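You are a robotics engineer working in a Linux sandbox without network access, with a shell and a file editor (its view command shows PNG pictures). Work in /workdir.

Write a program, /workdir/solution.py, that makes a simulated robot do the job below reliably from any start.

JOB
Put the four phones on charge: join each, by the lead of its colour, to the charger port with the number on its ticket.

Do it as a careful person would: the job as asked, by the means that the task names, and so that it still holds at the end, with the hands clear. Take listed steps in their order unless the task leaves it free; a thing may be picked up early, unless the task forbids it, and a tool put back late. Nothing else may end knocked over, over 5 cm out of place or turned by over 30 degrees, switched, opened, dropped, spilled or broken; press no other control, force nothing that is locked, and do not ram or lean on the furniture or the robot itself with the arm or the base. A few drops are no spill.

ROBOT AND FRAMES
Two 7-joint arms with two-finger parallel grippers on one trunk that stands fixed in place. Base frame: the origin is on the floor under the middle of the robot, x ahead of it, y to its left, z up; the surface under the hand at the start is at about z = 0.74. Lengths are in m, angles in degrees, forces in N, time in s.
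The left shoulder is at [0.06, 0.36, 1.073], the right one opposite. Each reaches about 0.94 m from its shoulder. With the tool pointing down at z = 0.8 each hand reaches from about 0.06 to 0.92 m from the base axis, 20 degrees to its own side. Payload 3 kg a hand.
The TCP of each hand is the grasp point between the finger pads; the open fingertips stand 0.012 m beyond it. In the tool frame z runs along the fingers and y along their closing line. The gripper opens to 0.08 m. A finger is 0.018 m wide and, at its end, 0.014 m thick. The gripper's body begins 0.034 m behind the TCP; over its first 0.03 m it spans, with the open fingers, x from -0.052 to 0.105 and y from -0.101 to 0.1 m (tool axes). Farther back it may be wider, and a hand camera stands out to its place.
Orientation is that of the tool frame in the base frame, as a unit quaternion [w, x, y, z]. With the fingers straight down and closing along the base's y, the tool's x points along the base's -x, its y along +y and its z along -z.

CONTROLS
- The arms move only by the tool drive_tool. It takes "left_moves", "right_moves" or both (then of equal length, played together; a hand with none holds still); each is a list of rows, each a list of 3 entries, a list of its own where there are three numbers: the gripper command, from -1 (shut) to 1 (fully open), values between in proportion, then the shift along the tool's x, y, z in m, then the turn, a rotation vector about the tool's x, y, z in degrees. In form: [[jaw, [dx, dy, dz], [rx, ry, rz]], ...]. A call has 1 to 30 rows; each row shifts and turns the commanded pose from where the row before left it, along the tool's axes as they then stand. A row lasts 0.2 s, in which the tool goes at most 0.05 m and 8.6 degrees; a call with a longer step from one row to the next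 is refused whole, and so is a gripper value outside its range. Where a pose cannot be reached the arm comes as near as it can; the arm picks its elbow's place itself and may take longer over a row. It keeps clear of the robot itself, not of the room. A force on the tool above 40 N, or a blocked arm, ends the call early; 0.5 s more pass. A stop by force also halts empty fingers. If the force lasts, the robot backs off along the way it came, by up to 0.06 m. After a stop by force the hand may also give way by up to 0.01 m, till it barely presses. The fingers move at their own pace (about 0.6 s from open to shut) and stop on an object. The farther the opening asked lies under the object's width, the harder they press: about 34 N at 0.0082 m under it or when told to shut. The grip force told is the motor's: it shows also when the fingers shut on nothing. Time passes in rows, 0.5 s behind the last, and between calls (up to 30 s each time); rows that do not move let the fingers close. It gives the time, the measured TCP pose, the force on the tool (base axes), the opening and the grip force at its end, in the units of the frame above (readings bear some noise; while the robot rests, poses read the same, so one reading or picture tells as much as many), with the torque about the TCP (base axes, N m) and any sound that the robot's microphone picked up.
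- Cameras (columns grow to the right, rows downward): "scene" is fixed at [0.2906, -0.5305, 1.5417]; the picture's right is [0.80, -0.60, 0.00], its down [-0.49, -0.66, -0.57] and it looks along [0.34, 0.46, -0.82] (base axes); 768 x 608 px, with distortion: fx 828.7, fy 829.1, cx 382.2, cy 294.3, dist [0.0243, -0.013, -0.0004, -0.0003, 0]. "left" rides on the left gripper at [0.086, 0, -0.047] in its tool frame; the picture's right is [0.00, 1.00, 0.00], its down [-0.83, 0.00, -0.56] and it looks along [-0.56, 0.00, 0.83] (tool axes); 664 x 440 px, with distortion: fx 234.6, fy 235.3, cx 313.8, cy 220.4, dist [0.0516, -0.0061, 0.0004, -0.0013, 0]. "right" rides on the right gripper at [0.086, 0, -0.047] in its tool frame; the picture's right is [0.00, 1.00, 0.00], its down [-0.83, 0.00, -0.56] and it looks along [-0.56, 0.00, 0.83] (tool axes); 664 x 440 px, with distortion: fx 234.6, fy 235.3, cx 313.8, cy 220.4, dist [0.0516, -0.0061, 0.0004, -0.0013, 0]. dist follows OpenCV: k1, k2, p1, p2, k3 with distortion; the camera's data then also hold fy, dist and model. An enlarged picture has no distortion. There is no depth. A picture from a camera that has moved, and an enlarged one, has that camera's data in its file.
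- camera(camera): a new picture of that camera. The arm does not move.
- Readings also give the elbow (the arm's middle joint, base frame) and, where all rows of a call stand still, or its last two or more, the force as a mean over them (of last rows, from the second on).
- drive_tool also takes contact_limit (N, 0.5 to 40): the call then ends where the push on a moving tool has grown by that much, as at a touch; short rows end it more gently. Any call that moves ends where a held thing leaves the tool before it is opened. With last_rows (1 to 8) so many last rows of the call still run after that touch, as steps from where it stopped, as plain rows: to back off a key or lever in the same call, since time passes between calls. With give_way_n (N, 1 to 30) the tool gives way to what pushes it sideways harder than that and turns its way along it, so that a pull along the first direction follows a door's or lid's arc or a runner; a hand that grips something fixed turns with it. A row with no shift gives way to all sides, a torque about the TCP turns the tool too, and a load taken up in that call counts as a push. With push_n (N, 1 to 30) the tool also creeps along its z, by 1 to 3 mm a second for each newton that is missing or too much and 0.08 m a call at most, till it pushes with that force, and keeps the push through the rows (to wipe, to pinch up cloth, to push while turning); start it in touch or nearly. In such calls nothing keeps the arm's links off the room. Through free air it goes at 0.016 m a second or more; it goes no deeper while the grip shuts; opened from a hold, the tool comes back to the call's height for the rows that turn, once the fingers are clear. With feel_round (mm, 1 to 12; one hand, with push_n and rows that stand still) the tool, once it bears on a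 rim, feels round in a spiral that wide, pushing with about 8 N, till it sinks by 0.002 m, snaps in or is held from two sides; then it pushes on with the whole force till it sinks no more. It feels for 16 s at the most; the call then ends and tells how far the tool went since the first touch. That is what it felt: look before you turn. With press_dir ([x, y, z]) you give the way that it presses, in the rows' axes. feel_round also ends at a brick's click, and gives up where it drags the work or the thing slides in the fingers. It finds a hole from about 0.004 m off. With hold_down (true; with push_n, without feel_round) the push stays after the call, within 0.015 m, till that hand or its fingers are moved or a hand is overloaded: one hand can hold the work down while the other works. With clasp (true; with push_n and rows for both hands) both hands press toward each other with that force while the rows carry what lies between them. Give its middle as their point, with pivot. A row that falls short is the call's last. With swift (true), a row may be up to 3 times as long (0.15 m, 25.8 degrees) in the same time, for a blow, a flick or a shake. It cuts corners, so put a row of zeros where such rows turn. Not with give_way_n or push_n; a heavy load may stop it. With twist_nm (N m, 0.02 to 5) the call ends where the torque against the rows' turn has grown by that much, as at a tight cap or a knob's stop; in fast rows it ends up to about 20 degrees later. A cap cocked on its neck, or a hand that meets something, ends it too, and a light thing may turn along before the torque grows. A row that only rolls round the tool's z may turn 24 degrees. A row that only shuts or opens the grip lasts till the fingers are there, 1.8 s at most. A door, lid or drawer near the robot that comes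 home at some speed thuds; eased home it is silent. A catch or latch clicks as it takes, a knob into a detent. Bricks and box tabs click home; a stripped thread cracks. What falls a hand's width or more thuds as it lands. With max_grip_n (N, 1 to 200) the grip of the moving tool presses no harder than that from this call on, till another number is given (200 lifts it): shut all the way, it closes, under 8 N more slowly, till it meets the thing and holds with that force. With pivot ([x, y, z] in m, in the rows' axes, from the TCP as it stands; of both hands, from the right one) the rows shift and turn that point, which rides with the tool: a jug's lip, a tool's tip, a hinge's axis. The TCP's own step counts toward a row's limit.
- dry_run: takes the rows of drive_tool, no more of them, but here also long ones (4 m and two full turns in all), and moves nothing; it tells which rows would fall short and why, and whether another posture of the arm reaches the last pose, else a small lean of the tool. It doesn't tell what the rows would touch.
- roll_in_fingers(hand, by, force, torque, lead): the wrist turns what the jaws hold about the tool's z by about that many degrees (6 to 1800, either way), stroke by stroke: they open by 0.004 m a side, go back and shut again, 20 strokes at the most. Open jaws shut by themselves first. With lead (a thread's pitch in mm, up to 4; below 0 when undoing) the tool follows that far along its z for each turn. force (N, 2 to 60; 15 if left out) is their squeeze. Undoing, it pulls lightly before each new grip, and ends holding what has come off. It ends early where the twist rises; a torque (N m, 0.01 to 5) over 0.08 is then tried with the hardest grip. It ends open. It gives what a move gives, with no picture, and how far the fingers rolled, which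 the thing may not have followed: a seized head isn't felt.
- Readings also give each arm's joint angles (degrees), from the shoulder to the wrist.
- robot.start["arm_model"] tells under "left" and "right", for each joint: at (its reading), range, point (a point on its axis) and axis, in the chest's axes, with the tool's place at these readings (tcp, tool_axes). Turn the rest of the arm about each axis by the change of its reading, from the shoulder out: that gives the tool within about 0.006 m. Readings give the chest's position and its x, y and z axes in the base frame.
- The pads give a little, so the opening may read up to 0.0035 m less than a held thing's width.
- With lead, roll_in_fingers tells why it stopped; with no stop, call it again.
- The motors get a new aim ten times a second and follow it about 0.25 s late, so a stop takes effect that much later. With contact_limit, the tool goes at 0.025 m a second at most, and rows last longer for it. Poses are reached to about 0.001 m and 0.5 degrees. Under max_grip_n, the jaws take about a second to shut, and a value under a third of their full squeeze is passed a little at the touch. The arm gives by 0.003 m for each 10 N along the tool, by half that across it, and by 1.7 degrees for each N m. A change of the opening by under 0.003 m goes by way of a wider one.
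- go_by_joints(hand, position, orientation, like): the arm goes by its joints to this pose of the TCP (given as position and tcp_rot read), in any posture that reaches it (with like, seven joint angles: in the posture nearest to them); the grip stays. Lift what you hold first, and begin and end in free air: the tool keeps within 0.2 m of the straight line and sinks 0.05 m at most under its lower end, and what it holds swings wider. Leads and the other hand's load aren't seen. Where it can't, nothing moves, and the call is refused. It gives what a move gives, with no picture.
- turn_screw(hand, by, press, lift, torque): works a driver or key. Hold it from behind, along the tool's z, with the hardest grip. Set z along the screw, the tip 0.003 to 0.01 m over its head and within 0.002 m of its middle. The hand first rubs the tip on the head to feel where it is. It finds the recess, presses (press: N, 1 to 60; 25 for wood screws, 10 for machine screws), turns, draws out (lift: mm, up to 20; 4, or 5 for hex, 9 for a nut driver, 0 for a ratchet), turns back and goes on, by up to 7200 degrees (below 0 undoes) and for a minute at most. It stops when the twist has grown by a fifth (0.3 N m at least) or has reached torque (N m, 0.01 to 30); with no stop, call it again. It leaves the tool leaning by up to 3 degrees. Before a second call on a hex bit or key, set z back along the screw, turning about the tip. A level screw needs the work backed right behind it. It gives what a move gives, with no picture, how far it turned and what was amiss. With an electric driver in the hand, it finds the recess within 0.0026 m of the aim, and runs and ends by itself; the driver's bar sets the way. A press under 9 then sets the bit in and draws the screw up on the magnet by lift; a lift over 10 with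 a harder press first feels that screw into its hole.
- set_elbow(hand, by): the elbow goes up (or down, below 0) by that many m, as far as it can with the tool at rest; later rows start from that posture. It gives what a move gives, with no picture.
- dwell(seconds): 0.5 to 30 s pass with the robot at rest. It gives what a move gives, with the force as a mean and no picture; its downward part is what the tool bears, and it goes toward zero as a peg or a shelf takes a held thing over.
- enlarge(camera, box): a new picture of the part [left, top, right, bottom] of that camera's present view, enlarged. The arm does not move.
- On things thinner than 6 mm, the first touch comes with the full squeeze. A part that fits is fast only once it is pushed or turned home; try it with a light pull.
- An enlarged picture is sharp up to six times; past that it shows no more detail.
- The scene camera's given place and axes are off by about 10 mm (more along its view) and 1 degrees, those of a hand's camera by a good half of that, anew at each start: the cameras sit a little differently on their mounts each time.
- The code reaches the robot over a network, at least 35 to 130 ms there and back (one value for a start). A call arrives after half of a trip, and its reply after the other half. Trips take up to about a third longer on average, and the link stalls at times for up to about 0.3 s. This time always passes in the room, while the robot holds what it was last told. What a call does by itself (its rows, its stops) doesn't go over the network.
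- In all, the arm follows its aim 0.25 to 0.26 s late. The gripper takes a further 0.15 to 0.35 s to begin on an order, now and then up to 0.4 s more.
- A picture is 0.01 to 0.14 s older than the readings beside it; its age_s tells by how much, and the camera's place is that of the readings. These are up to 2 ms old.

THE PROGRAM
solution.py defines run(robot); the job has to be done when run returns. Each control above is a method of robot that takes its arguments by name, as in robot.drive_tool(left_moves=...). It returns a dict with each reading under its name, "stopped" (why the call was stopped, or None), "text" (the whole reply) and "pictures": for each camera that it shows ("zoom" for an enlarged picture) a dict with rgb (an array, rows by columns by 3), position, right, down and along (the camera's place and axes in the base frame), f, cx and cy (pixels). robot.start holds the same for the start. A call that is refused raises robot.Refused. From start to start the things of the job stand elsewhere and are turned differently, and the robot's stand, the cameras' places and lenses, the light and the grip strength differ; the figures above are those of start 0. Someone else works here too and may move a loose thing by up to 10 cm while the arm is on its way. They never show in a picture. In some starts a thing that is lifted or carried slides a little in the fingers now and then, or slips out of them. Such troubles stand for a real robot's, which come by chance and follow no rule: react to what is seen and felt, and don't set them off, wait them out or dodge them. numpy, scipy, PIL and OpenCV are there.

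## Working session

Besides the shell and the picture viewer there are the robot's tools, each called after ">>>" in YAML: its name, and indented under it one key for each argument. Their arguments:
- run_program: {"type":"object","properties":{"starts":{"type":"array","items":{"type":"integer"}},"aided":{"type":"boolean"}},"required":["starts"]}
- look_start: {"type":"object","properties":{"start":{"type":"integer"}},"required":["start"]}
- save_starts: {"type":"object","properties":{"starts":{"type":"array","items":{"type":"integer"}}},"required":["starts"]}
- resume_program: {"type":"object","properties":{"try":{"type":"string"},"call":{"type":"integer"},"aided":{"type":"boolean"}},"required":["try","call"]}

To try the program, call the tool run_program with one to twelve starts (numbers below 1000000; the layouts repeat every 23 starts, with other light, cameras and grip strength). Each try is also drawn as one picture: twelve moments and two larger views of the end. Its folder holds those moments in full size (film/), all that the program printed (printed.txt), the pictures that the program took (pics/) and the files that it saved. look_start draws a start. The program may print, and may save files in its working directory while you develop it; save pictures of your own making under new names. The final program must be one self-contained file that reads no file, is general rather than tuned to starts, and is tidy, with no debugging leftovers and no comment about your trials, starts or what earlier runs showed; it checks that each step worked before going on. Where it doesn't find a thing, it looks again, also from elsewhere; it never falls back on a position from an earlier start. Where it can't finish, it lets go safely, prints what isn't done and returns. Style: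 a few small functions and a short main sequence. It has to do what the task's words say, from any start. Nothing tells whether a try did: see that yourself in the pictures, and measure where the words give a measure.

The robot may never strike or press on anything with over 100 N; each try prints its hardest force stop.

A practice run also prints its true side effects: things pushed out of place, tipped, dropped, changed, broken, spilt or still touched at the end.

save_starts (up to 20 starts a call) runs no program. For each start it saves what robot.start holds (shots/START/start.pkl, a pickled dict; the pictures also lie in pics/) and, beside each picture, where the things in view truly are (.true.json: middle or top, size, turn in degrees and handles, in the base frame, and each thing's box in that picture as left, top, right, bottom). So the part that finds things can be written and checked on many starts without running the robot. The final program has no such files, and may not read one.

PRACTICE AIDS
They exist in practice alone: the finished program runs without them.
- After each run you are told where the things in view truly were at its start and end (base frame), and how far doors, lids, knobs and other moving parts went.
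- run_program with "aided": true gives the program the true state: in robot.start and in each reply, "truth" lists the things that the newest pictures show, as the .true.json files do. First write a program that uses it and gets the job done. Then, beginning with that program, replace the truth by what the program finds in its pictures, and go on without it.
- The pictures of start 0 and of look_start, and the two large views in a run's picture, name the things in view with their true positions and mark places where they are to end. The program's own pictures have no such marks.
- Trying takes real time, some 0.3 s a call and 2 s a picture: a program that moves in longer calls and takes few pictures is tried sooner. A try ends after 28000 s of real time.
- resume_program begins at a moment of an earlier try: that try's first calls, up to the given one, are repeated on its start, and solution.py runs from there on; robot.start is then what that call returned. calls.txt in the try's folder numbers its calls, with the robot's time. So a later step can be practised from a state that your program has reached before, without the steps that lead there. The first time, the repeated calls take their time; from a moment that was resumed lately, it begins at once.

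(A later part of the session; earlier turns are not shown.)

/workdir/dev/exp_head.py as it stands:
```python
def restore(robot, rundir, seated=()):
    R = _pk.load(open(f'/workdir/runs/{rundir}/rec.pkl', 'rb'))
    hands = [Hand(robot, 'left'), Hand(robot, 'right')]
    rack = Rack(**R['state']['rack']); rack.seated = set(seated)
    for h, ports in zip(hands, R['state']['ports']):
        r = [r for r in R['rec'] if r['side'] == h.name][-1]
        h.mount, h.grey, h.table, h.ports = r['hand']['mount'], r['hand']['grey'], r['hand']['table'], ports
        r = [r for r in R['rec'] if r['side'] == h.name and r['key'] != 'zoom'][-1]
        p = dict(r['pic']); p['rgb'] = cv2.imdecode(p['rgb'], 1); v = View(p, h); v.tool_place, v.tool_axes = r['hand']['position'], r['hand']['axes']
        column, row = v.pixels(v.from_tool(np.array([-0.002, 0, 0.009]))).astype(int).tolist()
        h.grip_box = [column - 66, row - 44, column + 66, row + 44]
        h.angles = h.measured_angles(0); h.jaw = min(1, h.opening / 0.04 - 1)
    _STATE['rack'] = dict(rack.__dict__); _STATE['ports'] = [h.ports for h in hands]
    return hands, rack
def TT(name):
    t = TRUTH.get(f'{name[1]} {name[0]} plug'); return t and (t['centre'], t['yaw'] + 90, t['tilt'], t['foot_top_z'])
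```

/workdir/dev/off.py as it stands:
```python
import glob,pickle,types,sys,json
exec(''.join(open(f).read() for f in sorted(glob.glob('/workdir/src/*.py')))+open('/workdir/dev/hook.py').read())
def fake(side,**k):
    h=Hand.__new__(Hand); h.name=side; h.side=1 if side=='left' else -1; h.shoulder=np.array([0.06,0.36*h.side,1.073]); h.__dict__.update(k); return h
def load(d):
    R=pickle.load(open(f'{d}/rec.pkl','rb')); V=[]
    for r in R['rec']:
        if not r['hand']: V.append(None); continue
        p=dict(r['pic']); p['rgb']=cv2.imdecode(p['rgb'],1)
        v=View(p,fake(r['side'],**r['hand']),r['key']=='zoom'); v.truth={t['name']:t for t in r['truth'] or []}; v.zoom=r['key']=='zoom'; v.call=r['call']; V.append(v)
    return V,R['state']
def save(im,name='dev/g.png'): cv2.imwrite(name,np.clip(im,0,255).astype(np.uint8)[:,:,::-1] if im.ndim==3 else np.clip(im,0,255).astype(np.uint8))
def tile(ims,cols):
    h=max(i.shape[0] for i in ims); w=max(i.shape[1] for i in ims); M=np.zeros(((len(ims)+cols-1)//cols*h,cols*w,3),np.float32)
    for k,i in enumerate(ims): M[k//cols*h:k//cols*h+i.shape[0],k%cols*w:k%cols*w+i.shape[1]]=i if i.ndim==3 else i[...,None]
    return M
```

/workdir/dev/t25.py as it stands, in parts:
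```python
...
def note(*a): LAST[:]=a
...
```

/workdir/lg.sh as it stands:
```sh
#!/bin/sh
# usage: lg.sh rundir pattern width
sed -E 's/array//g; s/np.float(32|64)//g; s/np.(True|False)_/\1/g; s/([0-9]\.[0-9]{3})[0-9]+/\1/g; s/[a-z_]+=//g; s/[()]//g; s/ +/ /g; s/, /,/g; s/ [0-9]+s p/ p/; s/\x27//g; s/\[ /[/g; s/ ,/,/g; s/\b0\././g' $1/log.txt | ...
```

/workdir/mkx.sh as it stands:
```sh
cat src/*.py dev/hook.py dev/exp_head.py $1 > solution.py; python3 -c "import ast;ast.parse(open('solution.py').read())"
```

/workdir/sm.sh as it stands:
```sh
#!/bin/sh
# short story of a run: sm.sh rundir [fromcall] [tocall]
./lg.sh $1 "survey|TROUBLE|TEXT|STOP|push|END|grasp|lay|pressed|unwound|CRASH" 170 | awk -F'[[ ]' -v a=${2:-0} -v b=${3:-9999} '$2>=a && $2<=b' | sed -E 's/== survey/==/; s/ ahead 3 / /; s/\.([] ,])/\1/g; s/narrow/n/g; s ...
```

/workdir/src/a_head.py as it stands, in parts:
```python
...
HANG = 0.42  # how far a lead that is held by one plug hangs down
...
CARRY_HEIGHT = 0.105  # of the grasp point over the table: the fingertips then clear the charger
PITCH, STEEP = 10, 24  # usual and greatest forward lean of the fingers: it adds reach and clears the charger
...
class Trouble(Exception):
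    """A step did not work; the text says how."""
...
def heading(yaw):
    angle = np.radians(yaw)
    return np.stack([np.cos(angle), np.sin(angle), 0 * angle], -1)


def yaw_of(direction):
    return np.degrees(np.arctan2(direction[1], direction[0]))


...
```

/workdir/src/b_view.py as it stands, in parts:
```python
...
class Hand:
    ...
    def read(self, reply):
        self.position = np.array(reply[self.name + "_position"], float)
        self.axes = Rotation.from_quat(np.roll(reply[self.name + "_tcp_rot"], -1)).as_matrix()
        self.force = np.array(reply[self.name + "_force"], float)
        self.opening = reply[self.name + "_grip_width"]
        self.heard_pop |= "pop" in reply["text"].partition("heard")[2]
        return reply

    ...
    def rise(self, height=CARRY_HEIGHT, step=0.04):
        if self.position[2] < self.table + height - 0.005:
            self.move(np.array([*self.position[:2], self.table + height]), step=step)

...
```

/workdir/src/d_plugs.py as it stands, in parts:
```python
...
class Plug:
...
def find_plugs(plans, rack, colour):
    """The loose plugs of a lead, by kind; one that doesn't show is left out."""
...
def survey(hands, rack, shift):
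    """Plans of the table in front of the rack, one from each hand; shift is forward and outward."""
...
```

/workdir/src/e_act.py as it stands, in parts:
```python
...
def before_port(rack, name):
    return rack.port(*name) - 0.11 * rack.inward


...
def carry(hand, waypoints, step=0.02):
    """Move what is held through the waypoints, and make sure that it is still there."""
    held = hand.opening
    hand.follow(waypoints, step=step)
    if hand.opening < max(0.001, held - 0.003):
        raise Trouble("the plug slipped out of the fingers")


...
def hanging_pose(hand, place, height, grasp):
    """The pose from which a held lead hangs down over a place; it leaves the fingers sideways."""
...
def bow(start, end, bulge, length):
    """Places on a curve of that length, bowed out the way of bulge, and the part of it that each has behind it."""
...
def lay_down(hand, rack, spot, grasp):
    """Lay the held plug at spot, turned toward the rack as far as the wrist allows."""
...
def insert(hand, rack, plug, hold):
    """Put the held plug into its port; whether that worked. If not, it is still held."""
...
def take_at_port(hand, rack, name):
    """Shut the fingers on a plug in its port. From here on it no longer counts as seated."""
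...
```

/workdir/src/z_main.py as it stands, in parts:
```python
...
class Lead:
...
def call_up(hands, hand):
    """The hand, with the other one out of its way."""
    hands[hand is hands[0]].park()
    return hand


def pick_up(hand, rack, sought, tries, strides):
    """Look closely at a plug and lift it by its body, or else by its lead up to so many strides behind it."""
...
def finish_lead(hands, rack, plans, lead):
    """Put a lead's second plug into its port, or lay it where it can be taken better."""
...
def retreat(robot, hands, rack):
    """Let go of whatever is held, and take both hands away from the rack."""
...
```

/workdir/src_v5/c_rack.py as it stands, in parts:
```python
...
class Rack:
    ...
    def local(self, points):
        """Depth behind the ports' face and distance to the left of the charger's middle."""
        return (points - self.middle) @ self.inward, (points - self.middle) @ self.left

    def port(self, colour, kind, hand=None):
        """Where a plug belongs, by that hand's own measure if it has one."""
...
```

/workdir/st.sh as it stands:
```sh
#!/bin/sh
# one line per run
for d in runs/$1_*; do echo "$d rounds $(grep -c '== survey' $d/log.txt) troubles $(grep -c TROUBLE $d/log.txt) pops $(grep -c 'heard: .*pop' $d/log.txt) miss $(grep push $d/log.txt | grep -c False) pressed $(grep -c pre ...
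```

>>> run_program:
  starts: [3,4,5,6]
  aided: true

```text
start 3: the program ran to its end; ended at 1996 s after 1254 calls; force stops 0; side effects: none; picture: runs/020_start3/film.png
truly, at the start (base frame, m): red charging lead middle [0.601, 0.048, 0.742]; wide red plug middle [0.684, 0.023, 0.744], turned -126.0 degrees; narrow red plug middle [0.651, -0.022, 0.744], turned -126.0 degrees; yellow charging lead middle [0.703, -0.457, 0.742]; wide yellow plug middle [0.759, -0.391, 0.744], turned -59.0 degrees; narrow yellow plug middle [0.788, -0.438, 0.744], turned -59.0 degrees; blue charging lead middle [0.632, 0.269, 0.742]; wide blue plug middle [0.717, 0.283, 0.744], turned -99.0 degrees; narrow blue plug middle [0.708, 0.228, 0.744], turned -99.0 degrees; green charging lead middle [0.619, -0.15, 0.742]; wide green plug middle [0.689, -0.099, 0.744], turned -72.0 degrees; narrow green plug middle [0.706, -0.152, 0.744], turned -72.0 degrees
truly, at the end (base frame, m): red charging lead middle [0.697, 0.097, 0.801]; wide red plug middle [0.747, -0.022, 0.786], turned 90.0 degrees; narrow red plug middle [0.747, 0.207, 0.786], turned 90.0 degrees; yellow charging lead middle [0.659, 0.01, 0.765]; wide yellow plug middle [0.747, -0.058, 0.785], turned 90.0 degrees; narrow yellow plug middle [0.747, 0.103, 0.786], turned 90.0 degrees; blue charging lead middle [0.66, -0.112, 0.763]; wide blue plug middle [0.747, 0.014, 0.786], turned 90.0 degrees; narrow blue plug middle [0.747, -0.183, 0.786], turned -90.0 degrees; green charging lead middle [0.663, -0.22, 0.774]; wide green plug middle [0.747, -0.094, 0.785], turned 90.0 degrees; narrow green plug middle [0.747, -0.287, 0.786], turned -90.0 degrees

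start 4: the program ran to its end; ended at 1186 s after 646 calls; force stops 0; side effects: none; picture: runs/020_start4/film.png
truly, at the start (base frame, m): red charging lead middle [0.598, 0.079, 0.743]; wide red plug middle [0.662, 0.134, 0.744], turned -72.0 degrees; narrow red plug middle [0.689, 0.081, 0.744], turned -71.0 degrees; yellow charging lead middle [0.699, -0.407, 0.742]; wide yellow plug middle [0.75, -0.337, 0.744], turned -55.0 degrees; narrow yellow plug middle [0.782, -0.383, 0.744], turned -55.0 degrees; blue charging lead middle [0.683, 0.305, 0.742]; wide blue plug middle [0.769, 0.298, 0.744], turned -114.0 degrees; narrow blue plug middle [0.746, 0.247, 0.744], turned -114.0 degrees; green charging lead middle [0.574, -0.048, 0.742]; wide green plug middle [0.658, -0.074, 0.744], turned -128.0 degrees; narrow green plug middle [0.621, -0.122, 0.744], turned -127.0 degrees
truly, at the end (base frame, m): red charging lead middle [0.675, 0.129, 0.773]; wide red plug middle [0.747, -0.022, 0.786], turned -90.0 degrees; narrow red plug middle [0.747, 0.207, 0.787], turned 90.0 degrees; yellow charging lead middle [0.658, 0.018, 0.764]; wide yellow plug middle [0.747, -0.058, 0.786], turned 90.0 degrees; narrow yellow plug middle [0.747, 0.102, 0.786], turned 90.0 degrees; blue charging lead middle [0.66, -0.083, 0.759]; wide blue plug middle [0.747, 0.014, 0.786], turned -90.0 degrees; narrow blue plug middle [0.747, -0.183, 0.787], turned -91.0 degrees; green charging lead middle [0.664, -0.194, 0.758]; wide green plug middle [0.747, -0.094, 0.786], turned 90.0 degrees; narrow green plug middle [0.747, -0.287, 0.786], turned -90.0 degrees

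start 5: the program ran to its end; ended at 990 s after 582 calls; force stops 1, the hardest at 40 N; side effects: none; picture: runs/020_start5/film.png
truly, at the start (base frame, m): red charging lead middle [0.584, 0.021, 0.742]; wide red plug middle [0.671, 0.027, 0.744], turned -105.0 degrees; narrow red plug middle [0.656, -0.027, 0.744], turned -105.0 degrees; yellow charging lead middle [0.656, -0.312, 0.742]; wide yellow plug middle [0.73, -0.267, 0.744], turned -77.0 degrees; narrow yellow plug middle [0.742, -0.322, 0.744], turned -77.0 degrees; blue charging lead middle [0.718, 0.36, 0.742]; wide blue plug middle [0.802, 0.339, 0.744], turned -123.0 degrees; narrow blue plug middle [0.772, 0.292, 0.744], turned -123.0 degrees; green charging lead middle [0.618, -0.126, 0.742]; wide green plug middle [0.701, -0.086, 0.744], turned -108.0 degrees; narrow green plug middle [0.683, -0.139, 0.744], turned -108.0 degrees
truly, at the end (base frame, m): red charging lead middle [0.666, 0.098, 0.768]; wide red plug middle [0.747, -0.022, 0.786], turned 90.0 degrees; narrow red plug middle [0.747, 0.207, 0.786], turned 90.0 degrees; yellow charging lead middle [0.661, 0.019, 0.758]; wide yellow plug middle [0.747, -0.058, 0.786], turned 90.0 degrees; narrow yellow plug middle [0.747, 0.102, 0.786], turned 90.0 degrees; blue charging lead middle [0.676, -0.115, 0.763]; wide blue plug middle [0.747, 0.014, 0.786], turned -90.0 degrees; narrow blue plug middle [0.747, -0.183, 0.786], turned -90.0 degrees; green charging lead middle [0.664, -0.227, 0.767]; wide green plug middle [0.747, -0.094, 0.786], turned 90.0 degrees; narrow green plug middle [0.747, -0.287, 0.786], turned -90.0 degrees

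start 6: the program ran to its end; ended at 1107 s after 659 calls; force stops 0; side effects: none; picture: runs/020_start6/film.png
truly, at the start (base frame, m): red charging lead middle [0.57, -0.067, 0.742]; wide red plug middle [0.633, -0.007, 0.744], turned -66.0 degrees; narrow red plug middle [0.656, -0.058, 0.744], turned -66.0 degrees; yellow charging lead middle [0.644, -0.252, 0.742]; wide yellow plug middle [0.727, -0.279, 0.744], turned -127.0 degrees; narrow yellow plug middle [0.693, -0.323, 0.744], turned -127.0 degrees; blue charging lead middle [0.626, 0.243, 0.742]; wide blue plug middle [0.713, 0.249, 0.744], turned -105.0 degrees; narrow blue plug middle [0.698, 0.195, 0.744], turned -105.0 degrees; green charging lead middle [0.603, -0.122, 0.745]; wide green plug middle [0.712, -0.15, 0.744], turned -121.0 degrees; narrow green plug middle [0.683, -0.198, 0.744], turned -121.0 degrees
truly, at the end (base frame, m): red charging lead middle [0.657, 0.034, 0.775]; wide red plug middle [0.747, -0.073, 0.786], turned 90.0 degrees; narrow red plug middle [0.747, 0.156, 0.786], turned 90.0 degrees; yellow charging lead middle [0.659, -0.009, 0.771]; wide yellow plug middle [0.747, -0.108, 0.786], turned -90.0 degrees; narrow yellow plug middle [0.747, 0.052, 0.786], turned 90.0 degrees; blue charging lead middle [0.666, -0.169, 0.767]; wide blue plug middle [0.747, -0.037, 0.786], turned 90.0 degrees; narrow blue plug middle [0.747, -0.233, 0.786], turned -90.0 degrees; green charging lead middle [0.659, -0.241, 0.771]; wide green plug middle [0.747, -0.144, 0.786], turned -90.0 degrees; narrow green plug middle [0.747, -0.337, 0.785], turned 90.0 degrees; case middle [0.7, 0.905, 0.761], turned -90.0 degrees
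```

```bash
cd /workdir; ./st.sh 020; for r in 3 4 5 6; do echo "--- $r"; ./sm.sh runs/020_start$r | cut -c1-190; done
```

```text
runs/020_start3 rounds 43 troubles 10 pops 6 miss 0 pressed 1 stops 0 [1254 1996s p178] END 8 set()
runs/020_start4 rounds 19 troubles 1 pops 0 miss 1 pressed 0 stops 0 [646 1186s p93] END 8 set()
runs/020_start5 rounds 15 troubles 1 pops 1 miss 1 pressed 1 stops 1 [582 990s p86] END 8 set()
runs/020_start6 rounds 23 troubles 9 pops 0 miss 2 pressed 0 stops 1 [659 1107s p106] END 8 set()
--- 3

[70 p21] == blue 0 [w,[-42,323],-9,.16,n,[-50,268],-8,.19] | l 15 [-9 10] False | lay aside [-106 462]
[97 p24] == red 0 [w,[-76,62],-38,.14,n,[-108,17],-33,.15] | l 0 [-36 10] | lay aside [-106 303]
[125 p27] == yellow 0 [w,[,-351],28,.17,n,[29,-398],32,.21] | r 2 [32 17] | lay aside [-106 -462]
[153 p30] == green 0 [w,[-71,-59],16,.16,n,[-53,-112],21,.19] | r 0 [19 10] | lay aside [-97 -293]
[182 p33] == yellow 0 [w,[-74,-449],-8,.14,n,[-92,-475],-46,.16] | r 9 [8 10] ahead 0 | Ln [-134 154] | IN
[219 p37] == yellow 0 [n,[-87,103],75,.2] | l 15 [52 17] | IN
[246 p41] == blue 0 [w,[-67,480],3,.13,n,[-93,453],-42,.17] | l 0 [- 10] | Ln [-134 -94] | IN
[281 p45] == blue 0 [n,[-146,-102],-10,.2] | TROUBLE NOGRASP
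[293 p48] == blue 2 [n,[-147,-104],-10,.29] | TROUBLE NOGRASP
[305 p51] == blue 4 [n,[-147,-100],-20,.11] | l 0 [- 10] | TEXT [heard: pop] | Ln [-134 -45] | IN
[341 p54] == blue 0 [n,[-151,-73],-14,.15] | TROUBLE NOGRASP
[353 p57] == blue 2 [n,[-152,-73],-15,.18] | r 61 [111] ahead 60 False | TROUBLE came down on something
[373 p60] == blue 3 [n,[-151,-73],-21,.16] | r 60 [103] ahead 64 False | TROUBLE came down on something
[393 p63] == blue 4 [n,[-154,-73],-27,.18] | l 0 [- 10] | TEXT [heard: pop] | Ln [-97 -134] | IN
[424 p66] == blue 0 [n,[-106,-138],-32,.15] | r 0 [-32 10] | IN
[451 p70] == red 0 [w,[-55,338],6,.15,n,[-90,295],-52,.18] | l 0 [4 10] | Ln [-134 244] | IN
[482 p74] == red 0 [n,[-137,26],-146,.15] | l 40 [ 10] ahead 0 False | lay [-116 204] | TEXT [heard: pop] | r 0 [- 10] | TROUBLE shut on something other than expected
[541 p84] == red 1 [w,[-112,98],-68,.17,n,[-109,198],60,.24] | l 50 [-52] ahead 64 False | TROUBLE shut on something other than expected
[564 p87] == red 2 [w,[-112,99],-68,.14,n,[-108,200],38,.17] | l 0 [39 10] | lay aside [-106 263]
[592 p90] == red 0 [n,[-112,229],-38,.18] | l 0 [-36 10] | lay aside [-106 254]
[620 p93] == red 0 [w,[-87,297],0,.19,n,[-110,220],-10,.3] | l 0 [1 10] | Ln [-134 293] | IN
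[653 p97] == red 0 [n,[-167,247],116,.24] | l 30 [-66 10] False | lay [-116 244]
[677 p100] == red 1 [n,[-108,224],64,.19] | l 51 [-98] ahead 36 False | lay [-116 283] | TEXT [heard: thud]
[702 p103] == red 2 [n,[-125,262],90,.14] | l 50 [-83] ahead 28 False | lay [-116 313]
[725 p106] == red 3 [n,[-133,316],54,.35] | l 44 [61] ahead 28 False | lay [-116 224]
[748 p109] == red 4 [n,[-112,227],8,.39] | r 0 [- 10] | TEXT [heard: pop] | Ln [-153 194] | IN
[782 p112] == green 0 [w,[-59,-274],6,.18,n,[-85,-304],-38,.18] | r 0 [4 10] | Ln [-134 -254] | IN
[815 p116] == green 0 [n,[-84,-277],-38,.18] | r 0 [-36 10] | IN
[845 p120] == red 0 [n,[-196,197],42,.22] | l 0 [39 10] | lay [-116 194]
[869 p123] == red 1 [n,[-113,195],-3,.36] | l 44 [2] ahead 28 False | lay [-116 244]
[893 p126] == red 2 [n,[-113,248],18,.22] | l 44 [18] ahead 28 False | lay [-116 194]
[916 p129] == red 3 [n,[-111,196],2,.21] | l 5 [ 3] ahead 0 | lay [-116 244]
[940 p132] == red 4 [n,[-116,243],9,.38] | r 0 [- 10] | TEXT [heard: pop] | Ln [-106 204] | IN
[971 p135] == red 0 [n,[-134,196],8,.24] | l 0 [9 10] | lay [-116 244]
[994 p138] == red 1 [n,[-113,243],12,.39] | l 45 [29] ahead 36 False | lay [-116 194]
[1016 p141] == red 2 [n,[-115,204],20,.14] | l 2 [21 17] | lay [-116 254]
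[1039 p144] == red 3 [n,[-112,255],28,.3] | l 0 [28 10] | lay [-116 194]
[1063 p147] == red 4 [n,[-115,196],6,.32] | r 0 [- 10] | TROUBLE came down on something
[1079 p149] == red 5 [w,[24,-24],0,.19,n,[-115,199],8,.2] | TROUBLE NOGRASP
[1091 p152] == red 7 [w,[19,-8],0,.18,n,[-115,199],8,.14] | l 9 [6 24] ahead 9 | lay aside [-106 254] | TEXT [heard: pop]
[1142 p161] == red 0 [w,[-71,300],102,.16,n,[-108,202],75,.2] | l 29 [80 10 -7] | TROUBLE shut on something other than expected
[1163 p164] == red 1 [w,[-63,299],98,.17,n,[-109,201],81,.2] | l 27 [86 10 -7] ahead 9 | Ln [-134 244] | IN
[1195 p168] == red 0 [n,[-121,281],2,.19] | l 0 [ 10] | IN | r 0 [- 10] | pressed yellow,w .015 [1.026 .415 .126] | END 8 set

--- 4

[70 p21] == blue 0 [w,[10,338],-24,.17,n,[-11,286],-22,.19] | l 17 [-24 17] False | lay aside [-106 462]
[98 p24] == red 0 [w,[-98,174],16,.15,n,[-70,122],18,.17] | l 0 [20 10] | lay aside [-106 303]
[126 p27] == yellow 0 [w,[-8,-296],34,.22,n,[24,-342],33,.26] | r 2 [34 17] | lay aside [-106 -462]
[157 p30] == green 0 [w,[-36,216],-153,.2,n,[69,282],0,.24] | l 48 [24 10 -4] ahead 9 False | lay aside [-106 -104]
[186 p33] == red 0 [w,[-95,83],15,.16,n,[-137,253],108,.24] | l 30 [-70 10] False | lay aside [-106 303]
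[214 p36] == green 0 [w,[-115,-78],3,.13,n,[-80,-139],-30,.2] | r 0 [-30 10] | lay aside [-97 -303]
[242 p39] == yellow 0 [w,[-73,-449],-3,.23,n,[-92,-473],-38,.22] | TROUBLE the w yellow plug is not where it was
[254 p42] == yellow 1 [w,[-73,-448],-2,.22,n,[-92,-473],-40,.21] | r 9 [12 10] ahead 0 | Ln [-153 94] | IN
[287 p46] == yellow 0 [n,[-118,42],84,.22] | l 18 [62 10 -4] | IN
[314 p50] == blue 0 [w,[-77,480],9,.21,n,[-88,458],-50,.26] | l 49 [52] ahead 48 False | lay aside [-106 462]
[344 p53] == blue 0 [w,[-126,540],74,.15,n,[-63,430],4,.26] | l 0 [70 10] | Ln [-134 -124] | IN
[378 p57] == blue 0 [n,[-95,-96],-87,.13] | r 25 [-72 17 7] | MISS | IN
[418 p62] == red 0 [w,[-63,283],46,.14,n,[-83,257],44,.27] | l 5 [45 24] | Ln [-134 244] | IN
[450 p66] == red 0 [n,[-137,262],86,.15] | l 16 [74 3 -4] ahead 0 | IN
[478 p70] == green 0 [w,[-41,-286],-38,.18,n,[-89,-319],-32,.26] | r 5 [-40 10 4] | lay aside [-106 -283]
[505 p73] == green 0 [w,[-98,-246],48,.2,n,[-25,-342],-34,.2] | r 12 [22 10] | lay aside [-106 -244]
[534 p76] == green 0 [w,[-102,-200],-6,.16,n,[-82,-277],-24,.18] | r 0 [-4 10] | lay aside [-106 -244]
[562 p79] == green 0 [w,[-99,-207],-34,.17,n,[-54,-258],-36,.2] | r 8 [-33 10 4] ahead 0 | Ln [-134 -244] | IN
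[594 p83] == green 0 [n,[-114,-232],-66,.19] | r 0 [-66 10] | IN | END 8 set

--- 5

[70 p21] == blue 0 [w,[43,379],-32,.19,n,[13,331],-33,.22] | l 15 [-33 10] False | lay aside [-106 462]
[99 p24] == red 0 [w,[-89,67],-16,.15,n,[-103,13],-12,.14] | l 2 [-15 10] ahead 0 | lay aside [-106 303]
[128 p27] == yellow 0 [w,[-28,-227],12,.18,n,[-15,-281],12,.2] | r 2 [12 17] | lay aside [-106 -462]
[155 p30] == green 0 [w,[-58,-46],-16,.17,n,[-75,-100],-16,.2] | r 0 [-18 10] | lay aside [-106 -283]
[184 p33] == yellow 0 [w,[-72,-441],-4,.14,n,[-89,-472],-46,.15] | r 0 [ 10] | Ln [-134 154] | IN
[219 p37] == yellow 0 [n,[-102,102],75,.19] | l 6 [63 10] | IN
[246 p41] == blue 0 [w,[-64,477],0,.15,n,[-89,452],-46,.19] | l 0 [-3 10] | Ln [-144 -94] | MISS | IN
[285 p46] == blue 0 [n,[-128,35],-136,.23] | r 53 [8] ahead 48 False | lay [-116 -75] | TEXT [heard: pop] | TEXT [heard: thud] | l 0 [- 10] | TROUBLE shut on something other than expected
[336 p53] == blue 1 [w,[17,-374],60,.18,n,[-82,-369],42,.17] | r 0 [53 10] | Ln [-97 -114] | IN
[368 p57] == blue 0 [n,[-117,-77],-126,.12] | r 30 [48 10] False | STOPPED stopped in row 8 right hand: the force on the tool passed its limit at 40 N the readings are from after the stop; t
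[390 p60] == blue 1 [n,[-101,-123],-99,.22] | r 15 [-74 17] | IN
[419 p64] == red 0 [w,[-72,316],-3,.16,n,[-92,293],-46,.18] | l 9 [9 10] ahead 0 | Ln [-134 243] | IN
[454 p68] == red 0 [n,[-143,39],-166,.14] | l 24 [-202 3 -4] ahead 0 | IN
[490 p72] == green 0 [w,[-56,-265],22,.19,n,[-86,-294],-33,.21] | r 0 [24 10] | Ln [-134 -243] | IN
[525 p76] == green 0 [n,[-135,-228],-66,.17] | r 0 [-66 10] | IN | r 0 [- 10] | pressed blue,n .011 [1.325 .179 .808] | END 8 set

--- 6

[70 p21] == blue 0 [w,[-47,340],-12,.19,n,[-60,285],-14,.22] | l 15 [-15 10] False | lay aside [-106 462]
[98 p24] == red 0 [w,[-126,84],24,.19,n,[-103,33],26,.2] | l 0 [24 10] | lay aside [-106 303]
[128 p27] == yellow 0 [w,[-32,-189],-36,.17,n,[-65,-234],-38,.27] | r 2 [-36 17] | lay aside [-106 -462]
[156 p30] == green 0 [w,[-47,-60],-30,.18,n,[-35,-212],-51,.2] | r 16 [-51 10 7] | lay aside [-106 -293]
[182 p33] == yellow 0 [w,[-103,-420],-2,.19,n,[-83,-469],-56,.16] | r 44 [7] ahead 28 False | lay aside [-106 -432]
[208 p36] == yellow 0 [w,[-108,-389],8,.16,n,[-59,-476],-6,.19] | r 0 [6 10] | Ln [-134 94] | IN
[240 p40] == yellow 0 [n,[-127,99],24,.18] | l 0 [24 10] | IN
[269 p44] == blue 0 [w,[-72,474],0,.16,n,[-96,452],-42,.2] | l 2 [-2 10] ahead 0 | Ln [-125 -114] | IN
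[309 p48] == blue 0 [n,[-132,-113],-34,.16] | r 0 [-32 10] | MISS | MISS | IN
[357 p54] == red 0 [w,[-91,310],51,.18,n,[-66,269],-4,.21] | l 0 [51 10] | Ln [-134 243] | IN
[387 p58] == red 0 [n,[-131,217],74,.2] | l 0 [74 10] | IN
[413 p62] == green 0 [w,[-77,-316],-44,.17,n,[-109,-328],-8,.23] | r 12 [-21 10] | TROUBLE came down on something
[431 p65] == green 1 [w,[-77,-316],-45,.18,n,[-108,-325],-12,.24] | r 12 [-21 10] | TROUBLE came down on something
[450 p68] == green 2 [w,[-77,-315],-45,.16,n,[-107,-327],3,.23] | TROUBLE NOGRASP
[462 p71] == green 4 [w,[-78,-315],-44,.18,n,[-109,-323],-14,.22] | TROUBLE NOGRASP
[474 p74] == green 6 [w,[-77,-315],-45,.18,n,[-108,-324],-15,.24] | r 11 [-33 10] ahead 0 | TROUBLE came down on something
[492 p77] == green 7 [w,[-77,-316],-45,.15,n,[-109,-325],-2,.23] | TROUBLE NOGRASP
[504 p80] == green 9 [w,[-77,-316],-44,.18,n,[-110,-321],-20,.22] | TROUBLE NOGRASP
[516 p83] == green 11 [w,[-77,-316],-45,.17,n,[-109,-322],-18,.25] | r 19 [-20 24] ahead 6 | STOPPED stopped in row 6 right hand: the held thing left the tool; the commanded pose is now the 
[538 p86] == green 12 [w,[-73,-315],-26,.16,n,[-105,-331],-2,.21] | TROUBLE NOGRASP
[550 p89] == green 14 [w,[-73,-316],-26,.17,n,[-104,-328],-21,.19] | r 65 [-95] ahead 168 False | lay aside [-106 -333]
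[576 p92] == green 0 [w,[-62,-339],21,.18,n,[-89,-371],-36,.2] | r 0 [24 10] | Ln [-134 -253] | IN
[609 p96] == green 0 [n,[-115,-218],-90,.2] | r 0 [-87 10] | IN | END 8 set
```

```bash
cd /workdir && python dev/top.py 2 0.72 020_3:33,37,45,74 020_5:33,46,68,76 020_6:33,44
```

```text
(no output)
```

View /workdir/dev/g.png

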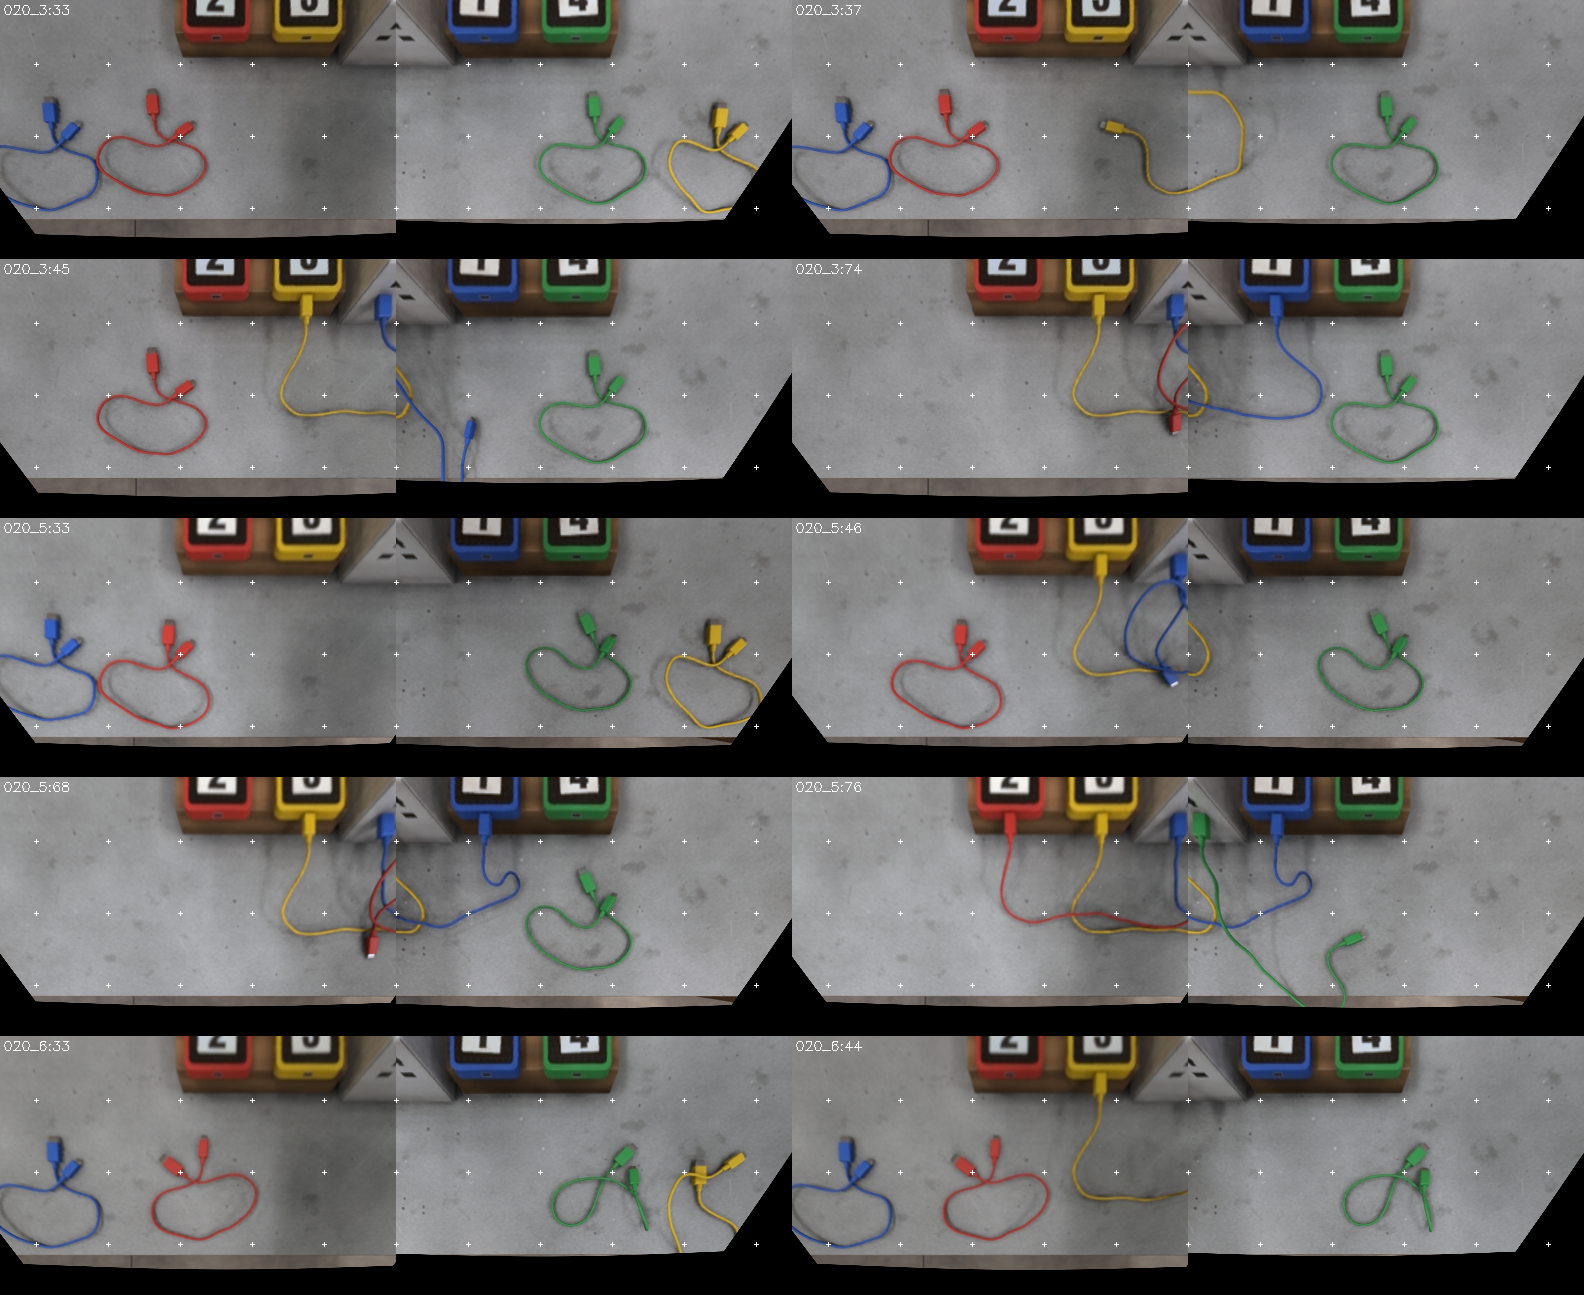

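```bash
cd /workdir
grep -n "" runs/020_start3/calls.txt | sed -n '60,68p' | cut -c1-110; cat > dev/x4.py <<'EOF'
def lay_out2(hand, rack, grasp, landing, end, part):
    length, here = max(HANG - grasp.ahead, grasp.ahead), rack.middle - 0.1 * rack.inward + rack.local(hand.position)[1] * rack.left
    run_ = part * (length - CARRY_HEIGHT)
    first_places = bow(landing, end, -rack.inward, run_)[0][[0, 2]]
    touch = landing + 0.022 * heading(yaw_of(first_places[0] - first_places[1]))
    carry(hand, [hanging_pose(hand, place, length + 0.1, grasp) for place in (here, touch)], step=0.017)
    hand.read(hand.robot.dwell(seconds=3))
    top, angles = hanging_pose(hand, touch, length, grasp)
    places, parts = bow(top, np.array([*end[:2], hand.table + CARRY_HEIGHT]), -rack.inward, run_)
    places[:, 2] = top[2] + parts * (CARRY_HEIGHT - length)
    carry(hand, list(zip(places, angles + parts[:, None] * ([rack.yaw, PITCH, 0] - angles))), step=0.015)
def _run(robot):
    hands, rack = restore(robot, '020_start3')
    P = lambda d, l: np.array([*(rack.middle + d * rack.inward + l * rack.left)[:2], 0.744])
    variants = [((-.066, .04), (-.106, -.04), 1), ((-.1, -.04), (-.09, .03), 0), ((-.066, -.055), (-.106, .055), 1), ((-.08, -.045), (-.09, .045), 0.55)]
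    for a, b, part in variants:
        for colour, lane in (('blue', .46), ('red', .29), ('yellow', -.46), ('green', -.29)):
            try:
                plans = survey(hands, rack, (0, 0)); plugs = find_plugs(plans, rack, colour)
                hand, plug, grasp = pick_up(call_up(hands, hands[lane < 0]), rack, plugs['wide'], 0, 40)
                lay_out2(hand, rack, grasp, P(a[0], lane + a[1]), P(b[0], lane + b[1]), part)
                lay_down(hand, rack, P(b[0], lane + b[1]), grasp)
            except (Trouble, KeyError) as t:
                note('TROUBLE', t); retreat(robot, hands, rack)
        survey(hands, rack, (0, 0)); note('RESULT', a, b, part)
EOF
sh mkx.sh dev/x4.py
```

```text
60:60 75.3 s go_by_joints
61:61 92.4 s drive_tool
62:62 93.4 s dwell
63:63 93.5 s camera
64:64 95.2 s go_by_joints
65:65 96.8 s go_by_joints
66:66 97.9 s dwell
67:67 97.9 s camera
68:68 100.5 s go_by_joints
```

>>> resume_program:
  try: "020_start3"
  call: 64
  aided: true

```text
start 3: the program ran to its end; ended at 961 s after 478 calls; force stops 0; side effects: none; picture: runs/021_start3/film.png
truly, at the start (base frame, m): red charging lead middle [0.601, 0.048, 0.742]; wide red plug middle [0.684, 0.023, 0.744], turned -126.0 degrees; narrow red plug middle [0.651, -0.022, 0.744], turned -126.0 degrees; yellow charging lead middle [0.703, -0.457, 0.742]; wide yellow plug middle [0.759, -0.391, 0.744], turned -59.0 degrees; narrow yellow plug middle [0.788, -0.438, 0.744], turned -59.0 degrees; blue charging lead middle [0.632, 0.269, 0.742]; wide blue plug middle [0.717, 0.283, 0.744], turned -99.0 degrees; narrow blue plug middle [0.708, 0.228, 0.744], turned -99.0 degrees; green charging lead middle [0.619, -0.15, 0.742]; wide green plug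 middle [0.689, -0.099, 0.744], turned -72.0 degrees; narrow green plug middle [0.706, -0.152, 0.744], turned -72.0 degrees
truly, at the end (base frame, m): red charging lead middle [0.619, 0.224, 0.748]; wide red plug middle [0.682, 0.269, 0.744], turned 138.0 degrees; narrow red plug middle [0.68, 0.213, 0.744], turned 79.0 degrees; yellow charging lead middle [0.612, -0.515, 0.746]; wide yellow plug middle [0.678, -0.481, 0.744], turned 126.0 degrees; narrow yellow plug middle [0.679, -0.537, 0.744], turned 71.0 degrees; blue charging lead middle [0.597, 0.459, 0.768]; wide blue plug middle [0.672, 0.466, 0.748], turned -95.0 degrees; narrow blue plug middle [0.681, 0.382, 0.745], turned 80.0 degrees; green charging lead middle [0.62, -0.358, 0.749]; wide green plug middle [0.685, -0.316, 0.744], turned 138.0 degrees; narrow green plug middle [0.677, -0.367, 0.744], turned 77.0 degrees
```

```bash
cd /workdir && grep -E "RESULT|TROUBLE|grasp" runs/021_start3/log.txt | cut -c1-75 | sed 's/ahead 3 True//; s/grasp//' | awk '{printf "%s%s", $0, (/RESULT/?"\n":" | ")}' | sed -E 's/\[[0-9]+ [0-9]+s p[0-9]+\]  (l|r)[a-z]+/\1/g'; python dev/top.py 2 0.72 021_3:$(grep RESULT runs/021_start3/log.txt | sed -E 's/.* p([0-9]+)\].*/\1/' | paste -sd,)
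```

```text
l 0 [-9. 10. 0.]  | l 0 [-36. 10. 0.]  | r 0 [32. 10. 0.]  | r 0 [18. 10. 0.]  | [118 320s p14] RESULT (-0.066, 0.04) (-0.106, -0.04) 1
l 0 [-0. 10. 0.]  | l 0 [-4. 10. 0.]  | r 0 [-12. 10. 0.]  | r 0 [-5. 10. 0.]  | [237 528s p28] RESULT (-0.1, -0.04) (-0.09, 0.03) 0
l 0 [ 8. 10. 0.]  | l 0 [-6. 10. 0.]  | r 0 [ 4. 10. 0.]  | r 0 [ 7. 10. 0.]  | [357 745s p42] RESULT (-0.066, -0.055) (-0.106, 0.055) 1
l 0 [-8. 10. 0.]  | l 0 [-8. 10. 0.]  | r 0 [-48. 10. 0.]  | r 0 [-32. 10. 0.]  | [478 961s p56] RESULT (-0.08, -0.045) (-0.09, 0.045) 0.55
```

View /workdir/dev/g.png

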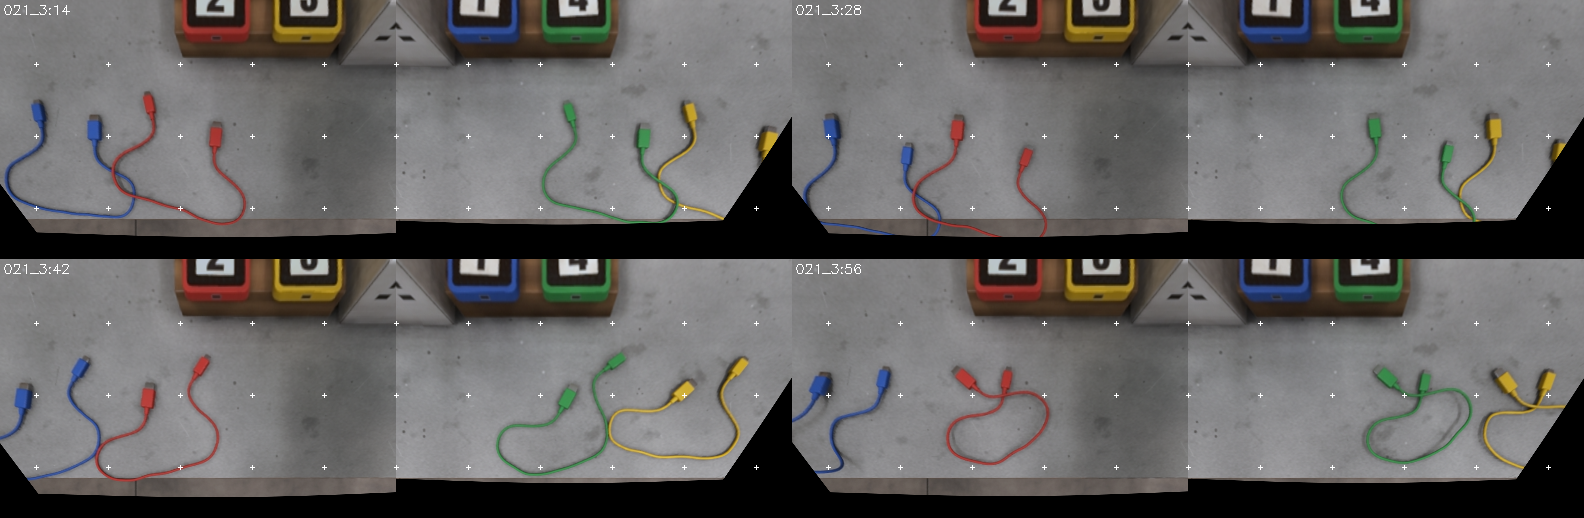

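```bash
cd /workdir
python - <<'EOF'
s=open('dev/x4.py').read()
s=s[:s.index('def _run')]+'''def _run(robot):
    hands, rack = restore(robot, '020_start3')
    P = lambda d, l: np.array([*(rack.middle + d * rack.inward + l * rack.left)[:2], 0.744])
    variants = [(-.075, .19, 1), (-.1, .22, 1), (-.075, .19, .7), (-.075, .23, 1)]
    for colour, side in (('yellow', -1), ('blue', 1), ('red', 1), ('green', -1)):
        name = (colour, 'wide'); y = rack.local(rack.port(*name))[1]; way = np.sign(rack.local(rack.port(colour, 'narrow'))[1] - y)
        for d, span, part in variants:
            try:
                if name in rack.seated:
                    hand = call_up(hands, hands[side < 0]); grasp = take_at_port(hand, rack, name)
                    carry(hand, [(grasp.position - 0.02 * rack.inward, grasp.angles)], step=0.003); hand.rise(step=0.015)
                    plug = Plug(*name, rack.port(*name), rack.yaw)
                else:
                    plans = survey(hands, rack, (0, 0)); plugs = find_plugs(plans, rack, colour)
                    hand, plug, grasp = pick_up(call_up(hands, hands[side < 0]), rack, plugs['wide'], 0, 40)
                lay_out2(hand, rack, grasp, P(d, y + way * span), before_port(rack, name), part)
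                if not insert(hand, rack, plug, grasp.hold): raise Trouble('not in')
                plans = survey(hands, rack, (0, 0)); t = TT((colour, 'narrow'))
                note('RESULT', colour, d, round(y + way * span, 3), part, '->', np.round(np.array(rack.local(np.array(t[0]))) * 1000), t[1:])
            except (Trouble, KeyError) as t:
                note('TROUBLE', t); retreat(robot, hands, rack)
        try:
            finish_lead(hands, rack, plans, Lead(colour, find_plugs(plans, rack, colour)))
        except (Trouble, KeyError) as t:
            note('TROUBLE', t); retreat(robot, hands, rack)
    survey(hands, rack, (0, 0)); note('RESULT')
'''
open('dev/x5.py','w').write(s)
EOF
sh mkx.sh dev/x5.py; sed -n '180,184p' runs/021_start3/calls.txt
```

```text
180 319.0 s go_by_joints
181 320.1 s dwell
182 320.1 s camera
183 321.3 s dwell
184 321.3 s camera
```

>>> resume_program:
  try: "021_start3"
  call: 182
  aided: true

```text
start 3: the program ran to its end; ended at 1417 s after 651 calls; force stops 0; side effects: none; picture: runs/022_start3/film.png
truly, at the start (base frame, m): red charging lead middle [0.601, 0.048, 0.742]; wide red plug middle [0.684, 0.023, 0.744], turned -126.0 degrees; narrow red plug middle [0.651, -0.022, 0.744], turned -126.0 degrees; yellow charging lead middle [0.703, -0.457, 0.742]; wide yellow plug middle [0.759, -0.391, 0.744], turned -59.0 degrees; narrow yellow plug middle [0.788, -0.438, 0.744], turned -59.0 degrees; blue charging lead middle [0.632, 0.269, 0.742]; wide blue plug middle [0.717, 0.283, 0.744], turned -99.0 degrees; narrow blue plug middle [0.708, 0.228, 0.744], turned -99.0 degrees; green charging lead middle [0.619, -0.15, 0.742]; wide green plug middle [0.689, -0.099, 0.744],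 turned -72.0 degrees; narrow green plug middle [0.706, -0.152, 0.744], turned -72.0 degrees
truly, at the end (base frame, m): red charging lead middle [0.663, 0.089, 0.76]; wide red plug middle [0.747, -0.022, 0.786], turned 90.0 degrees; narrow red plug middle [0.747, 0.207, 0.786], turned 90.0 degrees; yellow charging lead middle [0.657, 0.0, 0.75]; wide yellow plug middle [0.747, -0.058, 0.785], turned 90.0 degrees; narrow yellow plug middle [0.732, 0.123, 0.744], turned 151.0 degrees; blue charging lead middle [0.666, -0.123, 0.766]; wide blue plug middle [0.747, 0.014, 0.786], turned 90.0 degrees; narrow blue plug middle [0.747, -0.183, 0.786], turned -90.0 degrees; green charging lead middle [0.664, -0.224, 0.77]; wide green plug middle [0.747, -0.094, 0.786], turned 90.0 degrees; narrow green plug middle [0.747, -0.287, 0.786], turned -90.0 degrees
```

```bash
cd /workdir && grep -E "RESULT|TROUBLE|push.*False|TEXT|grasp.*False" runs/022_start3/log.txt | cut -c1-130 | sed -E 's/\[[0-9]+ [0-9]+s (p[0-9]+)\]/\1/; s/RESULT //'; python dev/top.py 3 0.5 022_3:$(grep RESULT runs/022_start3/log.txt | sed -E 's/.* p([0-9]+)\].*/\1/' | paste -sd,)
```

```text
p6 yellow -0.075 0.172 1 -> [-48. 134.] (244.0, 90, [0.74, 0.748])
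p6 TEXT ['heard: pop']
p9 yellow -0.1 0.202 1 -> [-69. 169.] (263.0, 90, [0.74, 0.748])
p9 TEXT ['heard: pop']
p12 yellow -0.075 0.172 0.7 -> [-65. 163.] (47.0, 77, [0.739, 0.755])
p12 TEXT ['heard: pop']
p15 yellow -0.075 0.212 1 -> [-36. 185.] (264.0, 90, [0.74, 0.748])
p16 TROUBLE the left arm did not get where it was sent (stopped in row 2 (left hand): the held thing left the tool; the
p22 blue -0.075 -0.136 1 -> [ -83. -135.] (-33.0, 90, [0.74, 0.748])
p22 TEXT ['heard: pop']
p25 blue -0.1 -0.166 1 -> [ -99. -166.] (-41.0, 90, [0.74, 0.748])
p25 TEXT ['heard: pop']
p28 blue -0.075 -0.136 0.7 -> [ -78. -142.] (-57.0, 90, [0.74, 0.748])
p28 TEXT ['heard: pop']
p31 blue -0.075 -0.176 1 -> [ -71. -184.] (-48.0, 90, [0.74, 0.748])
p39 red -0.075 0.208 1 -> [-61. 179.] (240.0, 87, [0.74, 0.749])
p39 TEXT ['heard: pop']
p42 red -0.1 0.238 1 -> [-85. 207.] (250.0, 90, [0.74, 0.748])
p42 TEXT ['heard: pop']
p45 red -0.075 0.208 0.7 -> [-57. 185.] (254.0, 90, [0.74, 0.748])
p45 TEXT ['heard: pop']
p48 red -0.075 0.248 1 -> [-61. 217.] (251.0, 90, [0.74, 0.748])
p56 green -0.075 -0.244 1 -> [ -72. -252.] (-32.0, 90, [0.74, 0.748])
p56 TEXT ['heard: pop']
p59 green -0.1 -0.274 1 -> [ -94. -278.] (-38.0, 90, [0.74, 0.748])
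p59 TEXT ['heard: pop']
p62 green -0.075 -0.244 0.7 -> [ -66. -253.] (-39.0, 90, [0.74, 0.748])
p62 TEXT ['heard: pop']
p65 green -0.075 -0.284 1 -> [ -69. -290.] (-38.0, 90, [0.74, 0.748])
p69 RESULT
```

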